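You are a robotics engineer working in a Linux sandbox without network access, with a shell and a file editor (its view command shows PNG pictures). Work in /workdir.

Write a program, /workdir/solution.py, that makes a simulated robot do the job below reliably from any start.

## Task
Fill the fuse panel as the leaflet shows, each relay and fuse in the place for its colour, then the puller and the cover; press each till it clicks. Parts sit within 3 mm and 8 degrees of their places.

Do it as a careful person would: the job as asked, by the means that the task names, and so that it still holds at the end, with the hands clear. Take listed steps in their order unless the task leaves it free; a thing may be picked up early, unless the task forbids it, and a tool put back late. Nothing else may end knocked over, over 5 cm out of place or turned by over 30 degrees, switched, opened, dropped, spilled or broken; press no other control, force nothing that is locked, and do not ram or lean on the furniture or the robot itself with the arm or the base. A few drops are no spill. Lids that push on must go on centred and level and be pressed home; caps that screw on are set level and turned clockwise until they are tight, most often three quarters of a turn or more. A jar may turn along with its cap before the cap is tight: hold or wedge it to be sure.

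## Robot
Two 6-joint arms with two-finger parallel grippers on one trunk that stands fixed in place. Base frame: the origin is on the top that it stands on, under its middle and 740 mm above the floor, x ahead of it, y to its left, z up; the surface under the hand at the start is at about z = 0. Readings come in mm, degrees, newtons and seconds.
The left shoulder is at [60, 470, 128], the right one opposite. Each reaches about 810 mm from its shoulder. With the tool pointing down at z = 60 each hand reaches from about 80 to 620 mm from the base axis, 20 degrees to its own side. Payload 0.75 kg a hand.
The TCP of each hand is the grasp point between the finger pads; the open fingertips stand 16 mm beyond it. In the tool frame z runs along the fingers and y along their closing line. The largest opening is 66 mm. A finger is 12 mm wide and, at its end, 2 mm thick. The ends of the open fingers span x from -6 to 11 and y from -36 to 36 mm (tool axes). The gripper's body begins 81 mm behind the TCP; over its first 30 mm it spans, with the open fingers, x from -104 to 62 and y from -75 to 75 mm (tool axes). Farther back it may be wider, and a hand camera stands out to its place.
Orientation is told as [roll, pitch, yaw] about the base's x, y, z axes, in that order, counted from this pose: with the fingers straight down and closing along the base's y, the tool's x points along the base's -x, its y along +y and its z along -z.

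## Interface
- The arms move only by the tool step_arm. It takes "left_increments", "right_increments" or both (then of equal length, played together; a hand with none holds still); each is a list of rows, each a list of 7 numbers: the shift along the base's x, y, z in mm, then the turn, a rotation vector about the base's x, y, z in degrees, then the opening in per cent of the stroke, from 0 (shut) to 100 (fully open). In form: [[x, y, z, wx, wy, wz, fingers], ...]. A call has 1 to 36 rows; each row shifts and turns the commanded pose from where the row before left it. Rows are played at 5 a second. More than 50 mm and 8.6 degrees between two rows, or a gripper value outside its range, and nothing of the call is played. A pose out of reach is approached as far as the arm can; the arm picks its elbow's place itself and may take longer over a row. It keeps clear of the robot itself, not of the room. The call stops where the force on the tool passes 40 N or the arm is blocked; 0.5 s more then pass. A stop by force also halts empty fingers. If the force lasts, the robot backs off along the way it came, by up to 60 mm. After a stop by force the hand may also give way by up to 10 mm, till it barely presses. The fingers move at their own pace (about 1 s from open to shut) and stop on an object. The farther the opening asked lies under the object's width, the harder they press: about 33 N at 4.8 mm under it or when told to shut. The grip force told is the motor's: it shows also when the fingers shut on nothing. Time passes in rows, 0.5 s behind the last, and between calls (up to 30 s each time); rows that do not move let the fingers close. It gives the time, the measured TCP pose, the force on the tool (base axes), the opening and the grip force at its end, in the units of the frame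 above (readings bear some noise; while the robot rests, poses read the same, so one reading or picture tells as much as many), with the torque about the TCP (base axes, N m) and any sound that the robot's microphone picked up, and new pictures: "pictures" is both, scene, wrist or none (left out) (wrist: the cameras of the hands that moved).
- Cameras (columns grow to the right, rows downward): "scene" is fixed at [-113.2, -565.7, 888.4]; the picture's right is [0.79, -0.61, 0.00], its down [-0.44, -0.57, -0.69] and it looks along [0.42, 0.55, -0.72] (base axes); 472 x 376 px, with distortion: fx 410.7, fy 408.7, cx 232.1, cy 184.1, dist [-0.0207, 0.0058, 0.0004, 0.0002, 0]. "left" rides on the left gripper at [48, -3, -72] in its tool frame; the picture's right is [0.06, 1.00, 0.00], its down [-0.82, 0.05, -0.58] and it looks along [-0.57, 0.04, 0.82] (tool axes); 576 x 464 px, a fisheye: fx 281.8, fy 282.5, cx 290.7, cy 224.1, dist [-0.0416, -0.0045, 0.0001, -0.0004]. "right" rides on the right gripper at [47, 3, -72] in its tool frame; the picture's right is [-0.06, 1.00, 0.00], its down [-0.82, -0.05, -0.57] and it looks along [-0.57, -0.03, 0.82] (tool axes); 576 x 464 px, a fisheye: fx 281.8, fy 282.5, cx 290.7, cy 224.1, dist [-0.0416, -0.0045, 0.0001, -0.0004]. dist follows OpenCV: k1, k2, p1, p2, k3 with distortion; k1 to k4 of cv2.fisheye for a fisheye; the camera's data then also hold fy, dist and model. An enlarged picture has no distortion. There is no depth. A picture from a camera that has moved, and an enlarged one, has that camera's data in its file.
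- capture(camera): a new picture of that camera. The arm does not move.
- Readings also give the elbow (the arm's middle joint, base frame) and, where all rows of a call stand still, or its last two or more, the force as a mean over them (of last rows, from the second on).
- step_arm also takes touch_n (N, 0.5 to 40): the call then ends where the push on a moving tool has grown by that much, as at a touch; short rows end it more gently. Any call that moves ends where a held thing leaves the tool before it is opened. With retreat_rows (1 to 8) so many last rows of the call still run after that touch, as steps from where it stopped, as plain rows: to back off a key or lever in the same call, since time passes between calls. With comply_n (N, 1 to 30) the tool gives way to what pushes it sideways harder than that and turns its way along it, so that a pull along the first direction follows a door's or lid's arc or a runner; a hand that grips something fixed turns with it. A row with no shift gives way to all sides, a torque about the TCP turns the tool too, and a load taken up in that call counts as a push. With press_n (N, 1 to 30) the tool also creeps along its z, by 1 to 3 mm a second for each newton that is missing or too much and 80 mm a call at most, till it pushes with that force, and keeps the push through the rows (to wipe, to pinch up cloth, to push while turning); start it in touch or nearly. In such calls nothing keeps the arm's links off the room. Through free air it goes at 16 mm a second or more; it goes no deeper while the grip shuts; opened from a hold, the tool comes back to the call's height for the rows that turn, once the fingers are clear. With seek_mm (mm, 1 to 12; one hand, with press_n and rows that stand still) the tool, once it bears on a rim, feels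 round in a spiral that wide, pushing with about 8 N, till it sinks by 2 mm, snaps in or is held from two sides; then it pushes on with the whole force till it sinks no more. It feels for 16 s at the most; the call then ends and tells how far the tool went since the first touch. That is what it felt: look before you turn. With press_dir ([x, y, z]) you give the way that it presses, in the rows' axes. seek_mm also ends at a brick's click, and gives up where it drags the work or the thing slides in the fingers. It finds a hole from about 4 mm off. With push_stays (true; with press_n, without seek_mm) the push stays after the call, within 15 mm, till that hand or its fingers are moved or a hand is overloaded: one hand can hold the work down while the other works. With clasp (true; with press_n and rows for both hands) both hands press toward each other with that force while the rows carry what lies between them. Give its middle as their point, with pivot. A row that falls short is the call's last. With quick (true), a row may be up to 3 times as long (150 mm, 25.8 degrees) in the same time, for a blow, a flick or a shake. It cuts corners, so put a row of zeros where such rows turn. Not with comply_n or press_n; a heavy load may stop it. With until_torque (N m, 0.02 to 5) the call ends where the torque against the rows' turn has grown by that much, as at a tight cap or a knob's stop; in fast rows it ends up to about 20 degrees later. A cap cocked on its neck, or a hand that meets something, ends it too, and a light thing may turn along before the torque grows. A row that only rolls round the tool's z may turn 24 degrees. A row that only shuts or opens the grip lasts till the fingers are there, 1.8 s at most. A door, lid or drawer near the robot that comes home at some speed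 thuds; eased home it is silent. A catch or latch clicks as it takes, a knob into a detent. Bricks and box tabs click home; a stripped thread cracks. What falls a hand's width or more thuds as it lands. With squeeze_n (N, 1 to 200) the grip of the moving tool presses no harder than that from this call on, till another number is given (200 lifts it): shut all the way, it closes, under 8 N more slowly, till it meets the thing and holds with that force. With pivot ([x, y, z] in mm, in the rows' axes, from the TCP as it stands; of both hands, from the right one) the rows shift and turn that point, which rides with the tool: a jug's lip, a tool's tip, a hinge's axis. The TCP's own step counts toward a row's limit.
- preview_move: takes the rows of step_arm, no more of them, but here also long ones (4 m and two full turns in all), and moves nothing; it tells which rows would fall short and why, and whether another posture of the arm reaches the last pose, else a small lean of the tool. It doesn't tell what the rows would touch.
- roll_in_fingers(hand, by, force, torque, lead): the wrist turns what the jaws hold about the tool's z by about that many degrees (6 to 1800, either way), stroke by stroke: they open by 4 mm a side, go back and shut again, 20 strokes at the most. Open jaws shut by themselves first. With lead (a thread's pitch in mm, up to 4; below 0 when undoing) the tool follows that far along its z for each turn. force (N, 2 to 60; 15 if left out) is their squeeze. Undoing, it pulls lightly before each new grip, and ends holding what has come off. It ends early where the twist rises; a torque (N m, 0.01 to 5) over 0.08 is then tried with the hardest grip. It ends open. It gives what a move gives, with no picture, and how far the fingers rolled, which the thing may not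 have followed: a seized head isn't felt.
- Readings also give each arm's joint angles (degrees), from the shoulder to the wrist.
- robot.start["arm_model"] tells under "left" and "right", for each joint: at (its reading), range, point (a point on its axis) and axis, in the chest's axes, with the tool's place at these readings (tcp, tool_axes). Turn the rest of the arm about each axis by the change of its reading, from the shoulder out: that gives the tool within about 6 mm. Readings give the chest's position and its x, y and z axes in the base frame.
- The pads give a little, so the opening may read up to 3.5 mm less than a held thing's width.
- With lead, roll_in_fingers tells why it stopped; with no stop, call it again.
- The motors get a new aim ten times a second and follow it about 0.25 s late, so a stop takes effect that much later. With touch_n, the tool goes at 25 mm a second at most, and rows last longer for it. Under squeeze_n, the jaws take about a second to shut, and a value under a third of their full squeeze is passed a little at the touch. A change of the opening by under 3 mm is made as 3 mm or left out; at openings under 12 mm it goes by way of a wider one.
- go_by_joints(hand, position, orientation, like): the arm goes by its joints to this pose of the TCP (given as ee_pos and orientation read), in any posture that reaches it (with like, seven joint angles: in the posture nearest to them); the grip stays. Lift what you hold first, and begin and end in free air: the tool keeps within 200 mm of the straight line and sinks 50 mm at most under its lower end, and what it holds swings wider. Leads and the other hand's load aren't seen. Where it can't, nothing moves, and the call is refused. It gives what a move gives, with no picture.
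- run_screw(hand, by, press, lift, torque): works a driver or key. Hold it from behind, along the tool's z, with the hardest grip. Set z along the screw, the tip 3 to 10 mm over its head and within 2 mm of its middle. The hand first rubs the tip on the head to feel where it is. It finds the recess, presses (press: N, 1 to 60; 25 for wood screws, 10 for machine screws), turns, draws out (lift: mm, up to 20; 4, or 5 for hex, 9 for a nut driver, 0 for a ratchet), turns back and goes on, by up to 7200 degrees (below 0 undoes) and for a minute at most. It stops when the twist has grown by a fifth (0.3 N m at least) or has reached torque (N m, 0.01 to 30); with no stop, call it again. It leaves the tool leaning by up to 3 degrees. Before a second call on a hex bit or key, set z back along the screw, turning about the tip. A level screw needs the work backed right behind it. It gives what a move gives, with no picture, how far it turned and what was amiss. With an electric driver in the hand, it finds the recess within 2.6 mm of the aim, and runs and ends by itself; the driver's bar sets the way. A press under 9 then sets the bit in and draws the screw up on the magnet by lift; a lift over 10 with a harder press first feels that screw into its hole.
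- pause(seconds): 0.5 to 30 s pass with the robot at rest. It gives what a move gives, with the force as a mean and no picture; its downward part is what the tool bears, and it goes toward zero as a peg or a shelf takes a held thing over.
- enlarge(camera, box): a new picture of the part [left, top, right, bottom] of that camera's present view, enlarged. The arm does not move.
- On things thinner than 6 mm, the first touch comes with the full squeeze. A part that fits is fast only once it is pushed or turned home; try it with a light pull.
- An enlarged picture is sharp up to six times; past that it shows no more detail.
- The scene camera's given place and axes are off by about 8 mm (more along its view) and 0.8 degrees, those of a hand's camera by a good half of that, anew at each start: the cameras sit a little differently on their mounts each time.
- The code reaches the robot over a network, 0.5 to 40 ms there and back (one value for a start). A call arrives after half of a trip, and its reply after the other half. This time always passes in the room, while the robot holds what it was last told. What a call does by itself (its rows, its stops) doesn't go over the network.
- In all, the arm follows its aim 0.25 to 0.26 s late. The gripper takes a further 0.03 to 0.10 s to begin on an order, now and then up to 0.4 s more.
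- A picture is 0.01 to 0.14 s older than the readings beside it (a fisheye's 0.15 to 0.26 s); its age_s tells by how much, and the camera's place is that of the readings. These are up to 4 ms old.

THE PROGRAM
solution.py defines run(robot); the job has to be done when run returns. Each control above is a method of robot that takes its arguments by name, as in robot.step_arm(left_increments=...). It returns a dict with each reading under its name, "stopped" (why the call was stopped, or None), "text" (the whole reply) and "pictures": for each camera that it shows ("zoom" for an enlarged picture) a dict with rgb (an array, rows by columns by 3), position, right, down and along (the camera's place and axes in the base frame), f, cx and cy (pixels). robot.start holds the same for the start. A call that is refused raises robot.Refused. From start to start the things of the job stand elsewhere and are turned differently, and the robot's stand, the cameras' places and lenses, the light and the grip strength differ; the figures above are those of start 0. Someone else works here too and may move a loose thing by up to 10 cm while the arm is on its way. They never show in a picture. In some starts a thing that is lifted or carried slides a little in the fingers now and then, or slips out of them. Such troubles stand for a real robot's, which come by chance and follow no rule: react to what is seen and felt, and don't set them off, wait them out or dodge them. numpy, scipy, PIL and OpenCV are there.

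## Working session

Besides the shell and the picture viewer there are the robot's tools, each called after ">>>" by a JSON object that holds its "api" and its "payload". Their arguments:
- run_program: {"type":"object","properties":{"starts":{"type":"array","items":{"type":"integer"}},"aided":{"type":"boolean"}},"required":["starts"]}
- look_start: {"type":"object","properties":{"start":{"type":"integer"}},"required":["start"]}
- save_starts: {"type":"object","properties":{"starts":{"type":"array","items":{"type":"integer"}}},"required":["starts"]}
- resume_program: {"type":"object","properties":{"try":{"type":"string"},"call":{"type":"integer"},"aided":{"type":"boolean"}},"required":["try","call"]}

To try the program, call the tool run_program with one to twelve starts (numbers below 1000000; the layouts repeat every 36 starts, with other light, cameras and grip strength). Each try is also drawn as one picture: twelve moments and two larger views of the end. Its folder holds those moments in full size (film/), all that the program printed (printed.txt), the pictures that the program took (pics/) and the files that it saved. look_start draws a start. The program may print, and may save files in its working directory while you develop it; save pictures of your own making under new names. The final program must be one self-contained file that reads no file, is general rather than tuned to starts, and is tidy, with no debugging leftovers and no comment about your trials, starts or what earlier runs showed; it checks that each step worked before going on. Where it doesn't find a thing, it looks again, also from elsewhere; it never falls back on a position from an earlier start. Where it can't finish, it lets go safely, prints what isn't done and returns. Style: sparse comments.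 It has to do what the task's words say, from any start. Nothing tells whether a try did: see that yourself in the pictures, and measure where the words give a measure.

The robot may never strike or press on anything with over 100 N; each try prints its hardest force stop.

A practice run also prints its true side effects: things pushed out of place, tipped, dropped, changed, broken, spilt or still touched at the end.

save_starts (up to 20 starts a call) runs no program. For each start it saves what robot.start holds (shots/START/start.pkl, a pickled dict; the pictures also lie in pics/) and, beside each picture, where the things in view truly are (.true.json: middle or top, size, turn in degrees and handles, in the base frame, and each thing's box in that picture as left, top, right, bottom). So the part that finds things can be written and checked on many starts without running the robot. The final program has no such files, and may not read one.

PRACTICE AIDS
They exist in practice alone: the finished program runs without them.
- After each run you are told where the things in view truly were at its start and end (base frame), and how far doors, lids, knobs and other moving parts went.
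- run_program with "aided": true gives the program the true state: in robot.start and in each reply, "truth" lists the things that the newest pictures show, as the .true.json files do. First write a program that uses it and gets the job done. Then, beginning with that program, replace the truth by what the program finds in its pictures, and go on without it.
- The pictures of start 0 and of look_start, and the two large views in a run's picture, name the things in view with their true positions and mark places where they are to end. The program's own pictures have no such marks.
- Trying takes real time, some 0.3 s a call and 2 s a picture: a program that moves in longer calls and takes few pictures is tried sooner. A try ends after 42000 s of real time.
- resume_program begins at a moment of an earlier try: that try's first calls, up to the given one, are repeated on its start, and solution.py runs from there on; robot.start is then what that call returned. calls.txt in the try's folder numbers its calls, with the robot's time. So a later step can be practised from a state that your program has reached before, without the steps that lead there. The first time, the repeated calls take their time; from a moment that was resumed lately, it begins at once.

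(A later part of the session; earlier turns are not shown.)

```bash
cd /workdir; cat src/50_scene* src/55_map*
```

```text
# ---------------------------------------------------------------- colours

BENCH = np.array([172.0, 138.0, 95.0])
HUES = {  # hue, its tolerance, least saturation; with the picture balanced on the bench's colour
    'red': (357, 13, 0.25), 'yellow': (56, 13, 0.25), 'green': (128, 26, 0.18),
    'teal': (180, 18, 0.3), 'blue': (218, 16, 0.45), 'purple': (275, 25, 0.22)}


def hsv(rgb):
    return cv2.cvtColor(np.asarray(rgb, np.float32) / 255, cv2.COLOR_RGB2HSV).transpose(2, 0, 1)


def bench_gain(rgb):
    hue, sat, value = hsv(rgb)
    wood = (hue > 15) & (hue < 48) & (sat > 0.3) & (sat < 0.7) & (value > 0.25)
    return BENCH / np.median(rgb[wood], 0) if wood.mean() > 0.02 else np.ones(3)


def ramp(x, low, high):
    return np.clip((x - low) / (high - low), 0, 1)


def likeness(view, colour):
    """From 0 to 1 for each pixel."""
    hue, sat, value = view.tones
    if colour == 'wood':
        return ramp(np.abs(hue - 35), 12, 9) * ramp(sat * value, 0.13, 0.17) * ramp(np.abs(sat - 0.48), 0.23, 0.18) * ramp(value, 0.26, 0.32)
    if colour == 'black':
        return ramp(value, 0.52, 0.44) * ramp(sat * value, 0.11, 0.07)
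    if colour == 'grey':
        return ramp(value, 0.28, 0.38) * ramp(sat, 0.22, 0.14)
    if colour == 'dull':
        return np.maximum(likeness(view, 'black'), ramp(sat, 0.22, 0.14) * ramp(value, 0.95, 0.8))
    if colour == 'steel':
        return ramp(cv2.GaussianBlur(sat * np.cos((hue - 210) * DEG), (0, 0), 1.5), 0.01, 0.07)
    if colour == 'white':
        return ramp(value, 0.55, 0.65) * ramp(sat, 0.28, 0.2)
    if colour == 'brass':
        like = ramp(sat + 0.022 * (hue - 38), 0.48, 0.6) * ramp(np.abs(hue - 41.5), 9, 7) * ramp(value, 0.1, 0.16)
        return np.maximum(like, 0.7 * (view.rgb[..., :2].min(-1) > 240))
    if colour == 'orange':
        hue = hue - 14 * np.maximum(ramp(sat, 0.6, 1), (view.rgb[..., 0] > 250) * ramp(sat, 0.5, 0.56) * (hue > 24))
        return ramp(hue, 6, 10) * ramp(hue, 30, 27) * ramp(sat, 0.25, 0.35) * ramp(value, 0.2, 0.3)
    centre, tolerance, least = HUES[colour]
    off = np.abs((hue - centre + 180) % 360 - 180)
    return ramp(off, 1.3 * tolerance, 0.8 * tolerance) * ramp(sat, least - 0.06, least + 0.06) * ramp(value, 0.12, 0.2)


def blobs(weights, least):
    count, _, stats, centres = cv2.connectedComponentsWithStats((weights > 0.5).astype(np.uint8))
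    return centres[1:][stats[1:, 4] >= least].reshape(-1, 2)


# ---------------------------------------------------------------- the panel as the yardstick for both arms

def align(view, points, pixels, guess, cov):
    """The pose near the guess that puts these points on these pixels, and its uncertainty."""
    at, info = guess, np.linalg.inv(cov)
    for _ in range(6):
        now = view.project(apply(at, points)).ravel()
        jac = np.array([view.project(apply(at @ from_twist(d), points)).ravel() - now for d in np.eye(6) * 1e-4]).T / 1e-4
        normal = jac.T @ jac / 4 + info
        at = at @ from_twist(np.linalg.solve(normal, jac.T @ (pixels.ravel() - now) / 4 - info @ twist(inv(guess) @ at)))
    return at, np.linalg.inv(normal)


def sway(tool, at, mm, degrees):
    """The uncertainty of a thing's pose that comes of the tool's."""
    carry = adjoint(inv(at) @ tool)
    return carry @ spread(mm, degrees) @ carry.T


def place_camera(arm, views):
    """Corrects the camera's place on the hand by the open fingers, which stay put from view to view."""
    lens, shape, cov = arm.lens, finger_shape(FULL_OPENING), sway(arm.mount, np.eye(4), [3, 3, 5], [0.3, 0.3, 0.5])
    lens.at, lens.smooth = arm.mount, np.percentile([view.smooth for view in views], 70, axis=0).astype(np.float32)
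    fits = [Fit(shape, shift(*off), cov, [lens], floor=0.03) for off in itertools.product((-12, -4, 4, 12), repeat=3)]
    fit = max(fits, key=lambda fit: fit.score)
    if fit.share < 0.8:
        raise Trouble(f'the fingers of the {arm.hand} hand are not to be made out')
    arm.mount = inv(fit.at) @ arm.mount
    for view in views:
        view.at = arm.true(view.q) @ arm.mount


def spot_panel(view, tool):
    """A first pose of the panel, from its row of coloured labels."""
    labels = np.array([[-53, y, DECK] for kind, _, _, y in SOCKETS if kind == 'fuse'])
    pixels = {c: blobs(cv2.GaussianBlur(likeness(view, c), (0, 0), 1.2) * 1.3, 8) for c in set(FUSE_COLOURS)}
    places = {c: view.ground(p, DECK) for c, p in pixels.items()}
    best = []
    for (i, a), (j, b) in itertools.combinations(enumerate(FUSE_COLOURS), 2):
        for p, q in itertools.product(places[a], places[b]) if j - i in (2, 3, 4) else ():
            if abs(np.linalg.norm(p - q) / 22 / (j - i) - 1) < 0.25:
                gaps = [np.linalg.norm(places[c] - p - (q - p) * (k - i) / (j - i), axis=1) for k, c in enumerate(FUSE_COLOURS)]
                matches = [(k, g.argmin()) for k, g in enumerate(gaps) if len(g) and g.min() < 6]
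                if len(matches) > len(best):
                    r = axes(EZ, np.cross(p - q, EZ))
                    best, guess = matches, pose(r, p - r @ labels[i])
    if len(best) < 5:
        return None
    return align(view, labels[[k for k, _ in best]], np.array([pixels[FUSE_COLOURS[k]][n] for k, n in best]),
                 guess, sway(tool, guess, 12, 3) + spread([20, 20, 0.1], [0.1, 0.1, 5]))


def calibrate(arms, sights, panel):
    """Sets the joint offsets that explain the sights of the panel, and gives its pose."""
    prior = np.r_[np.tile([1, 1.2, 1.5, 2.5, 1.2, 3], 2) * DEG, 200, 200, 1]
    for _ in range(3):
        normal = np.diag(prior ** -2.0)
        pull = -normal @ np.r_[arms[0].offsets, arms[1].offsets, 0, 0, 0]
        for arm, q, tool, cov in sights:
            seen, model = panel @ tool, arm.chain(q + arm.offsets)[0]
            miss = np.r_[seen[:3, 3] - model[:3, 3], rotvec(seen[:3, :3] @ model[:3, :3].T)]
            carry = adjoint(shift(*-seen[:3, 3]) @ panel)
            jac, k = np.zeros((6, 15)), 6 * arms.index(arm)
            jac[:, k:k + 6] = arm.jacobian(q + arm.offsets)
            jac[:, 12:] = -carry[:, [0, 1, 5]]
            info = np.linalg.inv(carry @ cov @ carry.T + spread(1.3, 0.35))
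            normal += jac.T @ info @ jac
            pull += jac.T @ info @ miss
        d = np.linalg.solve(normal, pull)
        for k, arm in enumerate(arms):
            arm.offsets = arm.offsets + d[6 * k:6 * k + 6]
        panel = panel @ from_twist(np.r_[d[12:14], 0, 0, 0, d[14]])
    return panel


# ---------------------------------------------------------------- what stands in the way

CORNER, EXTENT, CELL = np.array([-80, -740]), np.array([840, 1520]), 4
LEAFLET_SLOPE = np.tan(60 * DEG)


def wireframe(vertices, step):
    """Points along the edges of a convex solid."""
    pairs = {pair for face in ConvexHull(vertices).simplices for pair in itertools.combinations(sorted(face), 2)}
    return np.concatenate([np.linspace(vertices[i], vertices[j], int(np.linalg.norm(vertices[i] - vertices[j]) / step) + 2)
                           for i, j in sorted(pairs)])


def thinned(points, step):
    return points[np.unique(np.rint(points / step), axis=0, return_index=True)[1]]


CUBE_FRAME = wireframe(corners(box((0, 1), (0, 1), (0, 1))), 0.1)
FINGER_FRAMES = [wireframe(FINGER, 2), wireframe(KNUCKLE, 6)]
FINGER_POINTS = np.concatenate([thinned(FINGER_FRAMES[0][FINGER_FRAMES[0][:, 2] > -8], 1.5),
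                                thinned(np.concatenate(FINGER_FRAMES), 6)])
PALM_POINTS = thinned(np.concatenate([wireframe(corners(b + [[-4], [4]]), 12) for b in PALM]), 9)
PALM_POINTS = PALM_POINTS[PALM_POINTS[:, 2] > -160]


def finger_points(opening, points=FINGER_POINTS):
    return np.concatenate([(points + [0, opening / 2, 0]) * [1, side, 1] for side in (1, -1)])


def hand_points(opening):
    return np.concatenate([finger_points(opening), PALM_POINTS])


def carried(tools, points):
    """The points as each of the poses holds them."""
    tools = np.asarray(tools, np.float32)
    return np.asarray(points, np.float32) @ tools[..., :3, :3].swapaxes(-1, -2) + tools[..., None, :3, 3]


def block_points(at, b):
    return apply(at, b[0] + CUBE_FRAME * (b[1] - b[0]))


def block_solids(blocks):
    return [box_planes(b) @ inv(at) for at, b in blocks]


def silhouette(view, clouds, grow=0):
    """The pixels that convex clouds of points cover."""
    mask = np.zeros(view.rgb.shape[:2], np.uint8)
    for points in clouds:
        points = points[apply(inv(view.at), points)[:, 2] > 4]
        if len(points) > 2:
            hull = cv2.convexHull(np.clip(view.project(points) * 4, -30000, 30000).astype(np.int32))
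            cv2.fillConvexPoly(mask, hull, 1, shift=2)
    return cv2.dilate(mask, np.ones((2 * grow + 1,) * 2, np.uint8)) > 0


def shade(view, blocks, grow=0.0):
    """The pixels that boxes cover, each grown by so many mm."""
    return silhouette(view, [block_points(at, b + [[-grow], [grow]]) for at, b in blocks])


def grid(z):
    x, y = np.meshgrid(*(c + np.arange(CELL / 2, e, CELL) for c, e in zip(CORNER, EXTENT)), indexing='ij')
    return np.stack([x, y, np.full_like(x, z)], -1)


def seen_on(view, image, points):
    """The image's values at the points, zero outside it."""
    pixels = view.project(points)
    col, row = np.moveaxis(np.clip(np.rint(pixels), 0, view.size - 1).astype(int), -1, 0)
    return image[row, col] * view.holds(pixels)


def square(cells):
    return np.ones((cells, cells), np.uint8)


class Clutter:
    """Heights of unknown things: a column ends where views show the bench or a known thing behind it."""

    LEVELS = np.array([0, 12, 24, 36, 50, 65, 80, 100, 130])

    def __init__(self):
        self.clear, self.seen = np.zeros((2, len(self.LEVELS) - 1, *(EXTENT // CELL)), np.float32)

    def carve(self, view, blocks, weight=1):
        clear = (likeness(view, 'wood') > 0.5) | shade(view, blocks, 3)
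        for k, z in enumerate(self.LEVELS[:-1]):
            state = seen_on(view, view.open * (1 + clear), grid(z + 1))
            self.clear[k] += weight * (state == 2)
            self.seen[k] += weight * (state > 0)

    def beyond(self):
        """Wide areas that are not bench: the floor, the leaflets, the robot's feet."""
        strange = cv2.blur((self.clear[0] <= 0.45 * self.seen[0]).astype(np.float32), (5, 5)) > 0.4
        return cv2.morphologyEx(strange.astype(np.uint8), cv2.MORPH_OPEN, square(31)) > 0

    def heights(self, shoulders):
        """The heights of tall things and of the bench's surroundings, and the cells that these take up."""
        beyond, cells = self.beyond(), grid(0)
        x = cells[..., 0]
        leaflet = beyond & (x > 440) & (~beyond & (x > 440) & (x < 480)).any(0)
        z = self.LEVELS[np.cumprod(self.clear <= 0.26 * self.seen, 0).sum(0)].astype(np.float32)
        z = cv2.morphologyEx(z * (cv2.dilate(beyond.astype(np.uint8), square(5)) == 0), cv2.MORPH_OPEN, square(3))
        z *= cv2.dilate(cv2.erode((z >= 65).astype(np.uint8), square(5)), square(13))
        outside = cv2.erode(beyond.astype(np.uint8), square(41)) > 0
        z = np.select([leaflet, outside, beyond], [np.cumsum(leaflet, 0) * CELL * LEAFLET_SLOPE, 600, 55], z)
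        foot = np.min([np.linalg.norm((cells - p)[..., :2], axis=-1) for p in shoulders], 0)
        mast = np.linalg.norm(cells, axis=-1)
        z = np.select([foot < 88, foot < 102, foot < 125, mast < 50, (mast < 75) | (x < 20)], [200, 25, 0, 600, 0], z)
        taken = np.pad((z > 0)[1:-1, 1:-1], 1, constant_values=True) | (x < 10)
        z = cv2.dilate(z.astype(np.float32), square(3))
        return [np.kron(a, np.ones((CELL, CELL))).astype(np.float32) for a in (z, taken)]


class Relief:
    """Heights over the bench in cells of 1 mm, from boxes set on a ground."""

    def __init__(self, blocks, ground=None):
        self.z, self.widened = np.zeros(EXTENT, np.float32) if ground is None else ground.copy(), {}
        for at, b in blocks:
            ends = apply(at, corners(b))[:, :2] - CORNER
            (i0, j0), (i1, j1) = np.clip([ends.min(0), ends.max(0) + 1], 0, EXTENT).astype(int)
            x, y = np.arange(i0, i1)[:, None] + CORNER[0] + 0.5, np.arange(j0, j1) + CORNER[1] + 0.5
            low, high = -1e3, 1e3
            for a, b_, c, d in box_planes(b) @ inv(at):
                z = -(a * x + b_ * y + d) / (c if abs(c) > 1e-6 else 1e-6)
                low, high = (low, np.minimum(high, z)) if c > -1e-6 else (np.maximum(low, z), high)
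            self.z[i0:i1, j0:j1] = np.maximum(self.z[i0:i1, j0:j1], np.where(high > low, high, 0))

    def under(self, points, margin=0):
        """The greatest height within the margin of each point."""
        if margin not in self.widened:
            disc = cv2.getStructuringElement(cv2.MORPH_ELLIPSE, (2 * margin + 1,) * 2)
            self.widened[margin] = cv2.dilate(self.z, disc if margin < 8 else square(2 * margin + 1))
        i = np.clip((points[..., 0] - CORNER[0]).astype(np.int32), 0, EXTENT[0] - 1)
        j = np.clip((points[..., 1] - CORNER[1]).astype(np.int32), 0, EXTENT[1] - 1)
        return self.widened[margin][i, j]

    def gap(self, points, margin=0):
        """The least height of each cloud of points over what lies within the margin."""
        return (points[..., 2] - self.under(points, margin)).min(-1)
```

```bash
cd /workdir; sed -n '1,/    def update(self/p' src/60_find*; echo ......; sed -n '/thing.merit = 0.3/,$p' src/60_find*
```

```text
# ---------------------------------------------------------------- finding things

def plan_view(views, colour, z):
    """How far the views agree on a colour, for each cell of a level."""
    points = grid(z)
    seen = sum(seen_on(view, view.open, points) for view in views)
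    return (sum(seen_on(view, view.open * likeness(view, colour), points) for view in views) / (seen + 0.3)).astype(np.float32)


def rectangles(image, size, rim, allowed, count):
    """The best places of a rectangle that is filled in the image and has an empty rim: (score, pose)."""
    reach = int((np.hypot(*size) / 2 + rim) / CELL) + 1
    offsets = np.stack(np.meshgrid(*[np.arange(-reach, reach + 1) * CELL] * 2, indexing='ij'), -1)
    yaws, scores = np.arange(0, 180, 4), []
    for yaw in yaws:
        out = (np.abs(offsets @ about(2, yaw * DEG)[:2, :2]) - np.array(size) / 2).max(-1)
        inner, outer = ramp(out, 2, -2), ramp(out, 0, 4) * (out < rim)
        scores.append(cv2.filter2D(image, -1, (inner / inner.sum() - outer / outer.sum()).astype(np.float32)))
    best, found = np.max(scores, 0) * allowed, []
    for _ in range(count):
        cell = np.unravel_index(best.argmax(), best.shape)
        yaw = yaws[np.argmax([score[cell] for score in scores])]
        found.append((best[cell], pose(about(2, yaw * DEG), grid(0)[cell])))
        best[np.linalg.norm(grid(0) - grid(0)[cell], axis=-1) < max(size) * 0.7] = 0
    return found


KINDS = {'black': 'cube', 'grey': 'cube', 'purple': 'slim', 'teal': 'slim',
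         'orange': 'fuse', 'yellow': 'fuse', 'blue': 'fuse', 'green': 'fuse', 'red': 'fuse', 'white': 'puller'}
PULLER_SLOT = shift(55.5, -26.5, 4)  # in its carrier
LATTICE = np.array(list(itertools.product(np.linspace(-0.5, 0.5, 4), repeat=3)))
QUARTER_TURNS = Rotation.create_group('O').as_matrix().round()


def size_of(kind):
    return BODY[kind][1] - BODY[kind][0]


def enclosed(view, sums, size, r, p):
    """The evidence within the outlines of boxes (rotations r, middles p), from its sums along the rows."""
    signs = np.array(list(itertools.product((-1, 1), repeat=3)))
    ends = view.project(signs * size / 2 @ r.swapaxes(1, 2) + p[:, None])
    eye = np.einsum('nji,nj->ni', r, view.at[:3, 3] - p)
    total, steps = np.zeros(len(r)), (np.arange(8)[:, None] + 0.5) / 8
    for k, (a, sign) in itertools.product(range(3), enumerate(signs)):
        if sign[k] < 0:
            i, j, b = (k + 1) % 3, (k + 2) % 3, a + (4 >> k)
            facing = (eye[:, i] * sign[i] > size[i] / 2) * 1 - (eye[:, j] * sign[j] > size[j] / 2)
            way = ends[:, b] - ends[:, a]
            col, row = np.moveaxis(np.clip(ends[:, a, None] + steps * way[:, None] + 0.5, 0, view.size - 1).astype(int), -1, 0)
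            total -= sign[i] * sign[j] * facing * sums[row, col].mean(1) * way[:, 1]
    return total


def box_poses(view, evidence, patch, size, terrain, level):
    """Poses of a box resting on the terrain whose outline fills the patch, the best first: (score, pose)."""
    rng = np.random.default_rng(0)
    near = cv2.dilate(patch.astype(np.uint8), square(9)) > 0
    sums = np.cumsum(np.where(near, evidence, np.minimum(evidence, 0)), 1)
    centre, area = np.mean(np.nonzero(patch), 1)[::-1], patch.sum()

    def gap(r, p):
        return terrain.gap(LATTICE * size @ r.swapaxes(1, 2) + p[:, None])

    def score(r, p):
        height = gap(r, p)
        return (enclosed(view, sums, size, r, p) / area - 0.04 * np.maximum(-1.5 - height, 0)
                - 0.008 * np.maximum(height - 2, 0))

    if level:
        r = (about(2, np.arange(0, 180, 5) * DEG)[:, None] @ [np.eye(3), about(0, np.pi / 2), about(1, np.pi / 2)]).reshape(-1, 3, 3)
    else:
        r = Rotation.random(2500, 0).as_matrix()
    z = np.full(len(r), size.min() / 2)
    for _ in range(3):
        p = view.ground(np.tile(centre, (len(r), 1)), z[:, None])
        z = z - np.clip(gap(r, p), -8, 8)
    scores = score(r, p)
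    best = [k + 3 * n for k in range(3) for n in np.argsort(-scores[k::3])[:7 if level else 14]]
    r, p = r[best], p[best]
    for step in (1, 0.7, 0.5, 0.35, 0.25, 0.15, 0.1):
        d = rng.standard_normal((len(r), 40, 6)) * step * np.r_[2.5, 2.5, 2, np.array([not level, not level, 0.6]) * 8 * DEG]
        d[:, 0] = 0
        rs = Rotation.from_rotvec(d[..., 3:].reshape(-1, 3)).as_matrix() @ np.repeat(r, 40, 0)
        ps = (p[:, None] + d[..., :3]).reshape(-1, 3)
        scores = score(rs, ps)
        best = scores.reshape(-1, 40).argmax(1) + 40 * np.arange(len(r))
        r, p, scores = rs[best], ps[best], scores[best]
    found = []
    for k in np.argsort(-scores):
        if all(np.abs(np.abs(r[k].T @ at[:3, :3]) * size - np.diag(size)).max() > 5 for _, at in found):
            found.append((scores[k], pose(r[k], p[k])))
    return [(score, at) for score, at in found[:6] if score > found[0][0] - 0.3]


def turned_alike(kind, at, within=3.5):
    """The poses in which a part's body takes up the same room as in this one."""
    size, middle = size_of(kind), shift(*BODY[kind].mean(0))
    turns = [r for r in QUARTER_TURNS if np.abs(np.abs(r) @ size - size).max() < within]
    return [at @ middle @ pose(r) @ inv(middle) for r in turns if kind in KEYED or r[0, 0] > 0]


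def at_rest(view, at, kind, terrain, level):
    """The pose slid along the line of sight onto the terrain; a level one is trued up."""
    middle = shift(*BODY[kind].mean(0))
    at = at @ middle
    if level:
        up = at[:3, :3] @ at[2, :3].round()
        at[:3, :3] = rot(np.cross(unit(up), EZ)) @ at[:3, :3]
    points = apply(at, LATTICE * size_of(kind))
    gap = points[:, 2].min() - np.percentile(terrain.under(points), 70) if level else np.clip(terrain.gap(points), -3, 3)
    sight = at[:3, 3] - view.at[:3, 3]
    return shift(*-sight / sight[2] * gap) @ at @ inv(middle)


def on_blades(view, at, kind):
    """A relay that stands upright on the bench does so on its blades."""
    sight = apply(at, BODY[kind].mean(0)) - view.at[:3, 3]
    return shift(*sight / sight[2] * (BLADE - at[2, 3])) @ at if kind in KEYED and at[2, 2] > 0.97 and at[2, 3] < 10 else at


def turned_fits(kind, guesses, mm, degrees, view, screens):
    """A fit from each guess; brass where a relay's blades should show adds to its support."""
    brass = likeness(view, 'brass') - 0.3
    for guess in guesses:
        cov = sway(shift(*guess[:3, 3]), guess, mm, degrees)
        fit = Fit(SHAPES[kind], guess, cov, [view], screens, floor=0.03, searches=0)
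        if kind in KEYED:
            eye = apply(inv(fit.at), view.at[:3, 3])
            body, *blades = [(fit.at, b) for b in SHAPES[kind].boxes]
            showing = shade(view, blades) & view.open & ~shade(view, [body] * int(eye[2] > 0))
            fit.support += brass[showing].sum() * (eye @ eye) / view.f.prod() / 4
        yield fit


def fit_part(view, evidence, patch, kind, terrain, may_lean):
    """The part that a patch shows: its pose, and from 0 to 1 how well that fits."""
    size, middle, options = size_of(kind), shift(*BODY[kind].mean(0)), []
    screens, near = view.fingers(), cv2.dilate(patch.astype(np.uint8), square(9)) > 0
    for level in (True, False)[:1 + may_lean]:
        for filled, at in box_poses(view, evidence, patch, size, terrain, level):
            cov = sway(shift(*at[:3, 3]), at @ inv(middle), *((2, [0.8, 0.8, 5]) if level else (1.5, 5)))
            fit = Fit(BARE[kind], at @ inv(middle), cov, [view], screens, floor=0.03, searches=1)
            inside = shade(view, [(fit.at, BODY[kind])])
            filled = (evidence * inside * (near | (evidence < 0))).sum() / patch.sum()
            options.append((filled + 1.5 * fit.score + 0.1 * level, filled, fit, level))
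            _, filled, fit, best_level = max(options, key=lambda option: option[0])
            if filled > 0.9 and fit.share > 0.9:
                break
        if filled > 0.88 and fit.share > 0.88:
            break
    at, level = fit.at, best_level

    def worth(fit):
        sunk = -terrain.gap(apply(fit.at, [[0, 0, 2 - BLADE * bool(BLADES[kind])]]))
        return fit.support - 2 * max(sunk, 0) * (fit.at[2, 2] < 0.97 or fit.at[2, 3] < 8)

    guesses = [on_blades(view, guess, kind) for guess in turned_alike(kind, at)]
    fit = max(turned_fits(kind, guesses, 1, [1, 1, 2] if level else 3, view, screens), key=worth)
    at = at_rest(view, fit.at, kind, terrain, level and np.abs(fit.at[2, :3]).max() > 0.993)
    return on_blades(view, at, kind), min(filled + 0.15, fit.share)


def halves(patch):
    pixels = np.argwhere(patch) - np.argwhere(patch).mean(0)
    first = np.zeros_like(patch)
    first[patch] = pixels @ np.linalg.svd(pixels, full_matrices=False)[2][0] > 0
    return [first, patch & ~first]


def apart(a, b):
    return np.linalg.norm((a.middle() - b.middle())[:2])


def overlap(a, b):
    return apart(a, b) < (18 if 'cube' in (a.kind, b.kind) else 8)


def at_seat(thing, seat):
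    return thing.middle()[2] > DECK and np.abs(apply(inv(seat), thing.middle())[:2]).max() < 30 + 12 * (thing.kind == 'cube')


def blocks_of(things):
    return [block for thing in things if thing for block in thing.blocks()]


def flat(at):
    return pose(axes(EZ, at[:3, 0]), at[:3, 3] * [1, 1, 0])


def fit_cover(at, view):
    return Fit(SHAPES['cover'], at, spread([5, 5, 2], [0.7, 0.7, 4]), [view], view.fingers(), floor=0.025)


def fit_tilted_cover(near, view, terrain):
    """Tries the cover's shape in poses in which its rim would rest on the terrain."""
    rng = np.random.default_rng(0)
    rim = wireframe(corners(box(132, 202, 0.1)), 4)
    rim = rim[(np.abs(rim[:, :2]) > [65.9, 100.9]).any(1)]
    d = rng.uniform(-1, 1, (20000, 6)) * np.r_[55, 55, 0, np.array([16, 30, 10]) * DEG]
    guesses = flat(near) @ poses(Rotation.from_rotvec(d[:, 3:]).as_matrix(), d[:, :3])
    points = carried(guesses, rim)
    gaps = points[..., 2] - terrain.under(points)
    guesses[:, 2, 3] -= gaps.min(1)
    sides = about(2, np.arange(0, 360, 45) * DEG)[:, 0]
    wobble = np.max([gaps[:, rim @ side > 0].min(1) for side in sides], 0) - gaps.min(1)
    fits = sorted((fit_cover(at, view) for at in guesses[np.argsort(wobble)[:400]]), key=lambda fit: -fit.score)
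    nudges = [turn(axis, angle) for axis in (EX, EY) for angle in (-8, -4, 4, 8)]
    fits += [fit_cover(fit.at @ shift(z=58) @ nudge @ shift(z=-58), view) for fit in fits[:6] for nudge in nudges]
    return max(fits, key=lambda fit: fit.score)


def find_cover(views, allowed):
    """Tries the cover's shape wherever the views show a colourless bar at its handle's height over the bench."""
    best, least = None, 0.66
    allowed = allowed & (cv2.blur(plan_view(views, 'wood', 0), (25, 25)) > 0.4)
    for _, at in rectangles(plan_view(views, 'dull', 72), (16, 70), 10, allowed, 10):
        showing = [view for view in views if seen_on(view, view.open, apply(at, corners(HANDLE))).all()]
        fits = [fit_cover(at, view) for view in sorted(showing, key=lambda view: np.linalg.norm((view.at - at)[:3, 3]))[:3]]
        fits = sorted(fits, key=lambda fit: -fit.share)[:2]
        if fits and np.mean([fit.share for fit in fits]) > least:
            best, least = Thing('cover', 'clear', flat(fits[0].at)), np.mean([fit.share for fit in fits])
            best.merit = least
    return best


class Scene:
    """What is where on the bench."""

    def __init__(self):
        self.panel, self.cover, self.face = None, None, panel_shape()
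        self.carriers, self.loose, self.seated = [], [], []
        self.ground, self.outside = np.zeros(EXTENT, np.float32), Relief([])

    def due(self):
        """The kind, colour and seat of what goes in next."""
        kind, colour, x, y = STEPS[len(self.seated)]
        return kind, colour, self.panel.at @ shift(x, y, SEAT_Z[kind])

    def colours(self):
        """Those still to be found; a stray puller is only told from the rest once they are gone."""
        return {colour for _, colour, _, _ in SOCKETS[len(self.seated):-1]} or {'white'}

    def fixtures(self):
        return blocks_of([self.panel, self.cover, *self.carriers, *self.seated])

    def relief(self, without=None):
        things = [self.panel, self.cover, *self.carriers, *self.seated, *self.loose]
        return Relief(blocks_of(thing for thing in things if thing is not without), self.ground)

    def terrain(self):
        """What a loose part can lie on."""
        return Relief([(at, b + [[1.5, 1.5, 0], [-1.5, -1.5, 0]]) for at, b in self.fixtures()])

    def seat(self, thing):
        self.seated.append(thing)
        self.face.join(thing.shape, apply(inv(self.panel.at), thing.at[:3, 3]), 0.3 if thing.colour == 'black' else 0.7)

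    def forget(self, thing):
        if thing is self.cover:
            self.cover = None
        else:
            self.loose.remove(thing)

    def remember(self, thing):
        if thing.kind == 'cover':
            self.cover = thing
        else:
            self.loose.append(thing)

    def map(self, views, shoulders):
        """Finds all but the panel anew in wide views."""
        cells = grid(0)
        allowed = (Relief(self.panel.blocks()).under(cells, 20) == 0) & (cells[..., 0] > 120) & (cells[..., 0] < 580)
        self.carriers = [Thing('carrier', 'grey', Fit(SHAPES['carrier'], at, spread([3, 3, 0.3], [0.1, 0.1, 2]), views).at)
                         for score, at in rectangles(plan_view(views, 'grey', 16), (168, 100), 12, allowed, 2) if score > 0.55]
        self.cover = find_cover(views, allowed) or self.cover
        clutter = Clutter()
        for view in views:
            clutter.carve(view, self.fixtures())
        self.ground, taken = clutter.heights(shoulders)
        self.outside = Relief([], taken)
        slots = [carrier.at @ turn(EZ, angle) @ PULLER_SLOT for carrier in self.carriers for angle in (0, 180)]
        self.loose = self.hints(views) + self.pullers(views, slots) * (len(self.seated) < len(SOCKETS))

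    def evidences(self, view):
        """For each colour and pixel: 1 where a loose part shows, below 0 where none can be, 0 where that is unknown."""
        dark = shade(view, [block for block in blocks_of([self.panel, self.cover, *self.seated]) if block[1] is not BASE], 1.5)
        plate, carriers = shade(view, [(self.panel.at, BASE)], 1.5), shade(view, blocks_of(self.carriers), 1.5)
        labels = shade(view, [(self.panel.at, box((-62, -44), 180, (DECK - 1, DECK + 1)))], 1)
        steel = likeness(view, 'steel') * (plate & ~dark)
        against = 0.15 + 0.85 * np.maximum(likeness(view, 'wood') * ramp(view.tones[2], 0.3, 0.5), steel) + 0.3 * (dark | carriers)
        for colour in self.colours():
            like = likeness(view, colour) * (1 - steel * (colour in ('black', 'grey', 'white')))
            seated = shade(view, blocks_of(thing for thing in self.seated if thing.colour == colour or colour == 'white'), 2)
            doubt = {'black': dark, 'grey': dark | carriers, 'white': carriers | labels}.get(colour, labels & (like > 0.3))
            doubt = doubt | seated | ~view.open
            yield colour, np.where(doubt, 0, like - (1 - like) * against).astype(np.float32)

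    def spots(self, view, evidence, kind, terrain):
        """Patches on the bench that are about as large as such a part: mask, place, area in parts."""
        width, thick, height = size_of(kind)
        per_mm = view.f[0] / (view.at[2, 3] - thick)
        mask = cv2.morphologyEx((evidence > 0.1).astype(np.uint8), cv2.MORPH_CLOSE, square(int(1.5 * per_mm) + 1))
        mask = cv2.morphologyEx(mask, cv2.MORPH_OPEN, square(int((10 if kind == 'cube' else 3) * per_mm) + 1))
        _, labels, stats, centres = cv2.connectedComponentsWithStats(mask)
        for k in np.flatnonzero(stats[:, 4] > 20)[1:]:
            ray = view.ground(np.tile(centres[k], (40, 1)), np.arange(78, -1, -2)[:, None] + 0.7 * thick)
            place = ray[np.argmax(ray[:, 2] - 0.7 * thick <= terrain.under(ray) + 0.01)]
            pixel = view.rays(centres[k] + [[0, 0], [1, 0], [0, 1]]) * np.linalg.norm(place - view.at[:3, 3])
            area = stats[k, 4] * np.linalg.norm(np.cross(*(pixel[1:] - pixel[0]))) / (width * height)
            if 0.3 + 0.2 * (kind == 'cube') < area < 3.4 and not self.outside.under(place, 10 * (kind == 'cube')):
                yield labels == k, place, area

    def hints(self, views):
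        """Places where wide views agree on a patch of a part's colour."""
        terrain, found, spots = self.terrain(), [], {colour: [] for colour in KINDS}
        for view in views:
            for colour, evidence in self.evidences(view):
                spots[colour] += [place for _, place, _ in self.spots(view, evidence, KINDS[colour], terrain)]
        for colour, kind in KINDS.items():
            places = np.reshape(spots[colour], (-1, 3))
            while len(places):
                near = np.linalg.norm((places[:, None] - places)[..., :2], axis=-1) < 13
                members = near[near.sum(1).argmax()]
                place = places[members].mean(0)
                places = places[np.linalg.norm((places - place)[:, :2], axis=1) > 20]
                thing = Thing(kind, colour, shift(*place - BODY[kind].mean(0)), False)
                thing.merit = members.sum() / (sum(seen_on(view, view.open, place) for view in views) + 0.5)
                thing.colour = 'brown' if colour == 'orange' and self.on_carrier(place) else colour
                found += [thing] * bool(thing.merit > 0.15 and members.sum() >= min(2, len(views)))
        return found

    def parts(self, view):
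        """The loose parts that show whole in an enlarged view."""
        terrain, found, shut = self.terrain(), [], cv2.dilate((~view.open).astype(np.uint8), square(5)) > 0
        spots = [(colour, evidence, *spot) for colour, evidence in self.evidences(view)
                 for spot in self.spots(view, evidence, KINDS[colour], terrain)]
        for colour, evidence, patch, place, area in spots:
            if (patch & shut).any():
                continue
            kind, several = KINDS[colour], area > (2.3 if KINDS[colour] == 'cube' else 1.7)
            crowded = several or sum(np.linalg.norm(other[3] - place) < 36 for other in spots) > 1
            for piece in halves(patch) if several else [patch]:
                at, merit = fit_part(view, evidence, piece, kind, terrain, crowded or terrain.under(place, 26) > 0)
                found.append(Thing(kind, colour, at, merit > 0.74))
                found[-1].merit, found[-1].colour = merit, self.true_colour(view, found[-1])
        found.sort(key=lambda thing: -thing.merit)
        return [thing for k, thing in enumerate(found) if not any(overlap(thing, other) for other in found[:k])]

    def true_colour(self, view, thing):
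        """Tells black from grey, and orange from the brown of the spare fuse in its carrier."""
        value = np.median(np.r_[view.tones[2][shade(view, [(thing.at, BODY[thing.kind])], -1.5)], 0.5])
        if thing.kind == 'cube':
            return 'grey' if value > 0.58 else 'black'
        return 'brown' if thing.colour == 'orange' and value < 0.85 and self.on_carrier(thing.middle()) else thing.colour

    def on_carrier(self, place):
        return any((np.abs(apply(inv(thing.at), place)[:2]) < thing.shape.boxes[0][1, :2]).all() for thing in self.carriers)

    def pullers(self, views, slots):
        """How well a puller standing at each of these poses fits the views."""
        found = []
        for at in slots:
            screens = block_solids([(at, box(60, 60, (-4, 11.5)))]) + views[0].fingers() * (len(views) == 1)
            fit = Fit(SHAPES['puller'], at, spread([3.5, 3.5, 0.2], [1, 1, 3]), views, screens, floor=0.03)
            top = apply(fit.at, LATTICE * [8, 4, 0] + [0, 0, HEIGHT['puller']])
            white = max(seen_on(view, likeness(view, 'white'), top).mean() for view in views)
            found.append(Thing('puller', 'white', fit.at, len(views) == 1 and fit.share * white > 0.6 and fit.count > 26))
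            found[-1].merit = min(fit.share * white, 0.75)
        return found

    def at_socket(self, view):
        """The part that is due, as it would stand loose in its socket or lean there."""
        kind, colour, seat = self.due()
        screens, like, found = view.fingers() + block_solids(self.fixtures()), likeness(view, colour), []
        tips = shift(z=-BLADE * bool(BLADES[kind]))
        for height, tilt in ((4, 0), (10, 0), (10, -14), (10, 14), (10, -28), (10, 28)):
            at = seat @ shift(z=height) @ tips @ turn(EX, tilt) @ inv(tips)
            fit = Fit(SHAPES[kind], at, spread([1.5, 2, 2.5], [6, 4, 4]), [view], screens, floor=0.03)
            coloured = np.mean(np.r_[like[shade(view, [(fit.at, BODY[kind])])], 0])
            found.append(Thing(kind, colour, fit.at))
            found[-1].merit = min(fit.share, coloured + 0.25) * (fit.count > 40)
        return max(found, key=lambda thing: thing.merit)

    def update_cover(self, view):
        """Takes in a look at where the cover was thought to be; it may have come down on the panel."""
        old, self.cover = self.cover, None
        seat = self.panel.at @ shift(z=LEDGE + 2)
        away = np.linalg.norm((seat - old.at)[:2, 3])
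        fit = max((fit_cover(at, view) for at in [old.at] + [seat] * int(away < 30)), key=lambda fit: fit.score)
        if fit.share < 0.72 and away < 220:
            fit = max(fit, fit_tilted_cover(old.at, view, self.terrain()), key=lambda fit: fit.score)
        if fit.share > 0.68:
            self.cover = Thing('cover', 'clear', fit.at if fit.at[2, 3] > 8 else flat(fit.at))
            self.cover.merit, self.cover.fresh = fit.share, True
        else:
            self.cover = find_cover([view], True)
        if self.cover:
            self.cover.sights = old.sights

    def update(self, close, wide):
......
                thing.merit = 0.3
                self.loose.append(thing)
```

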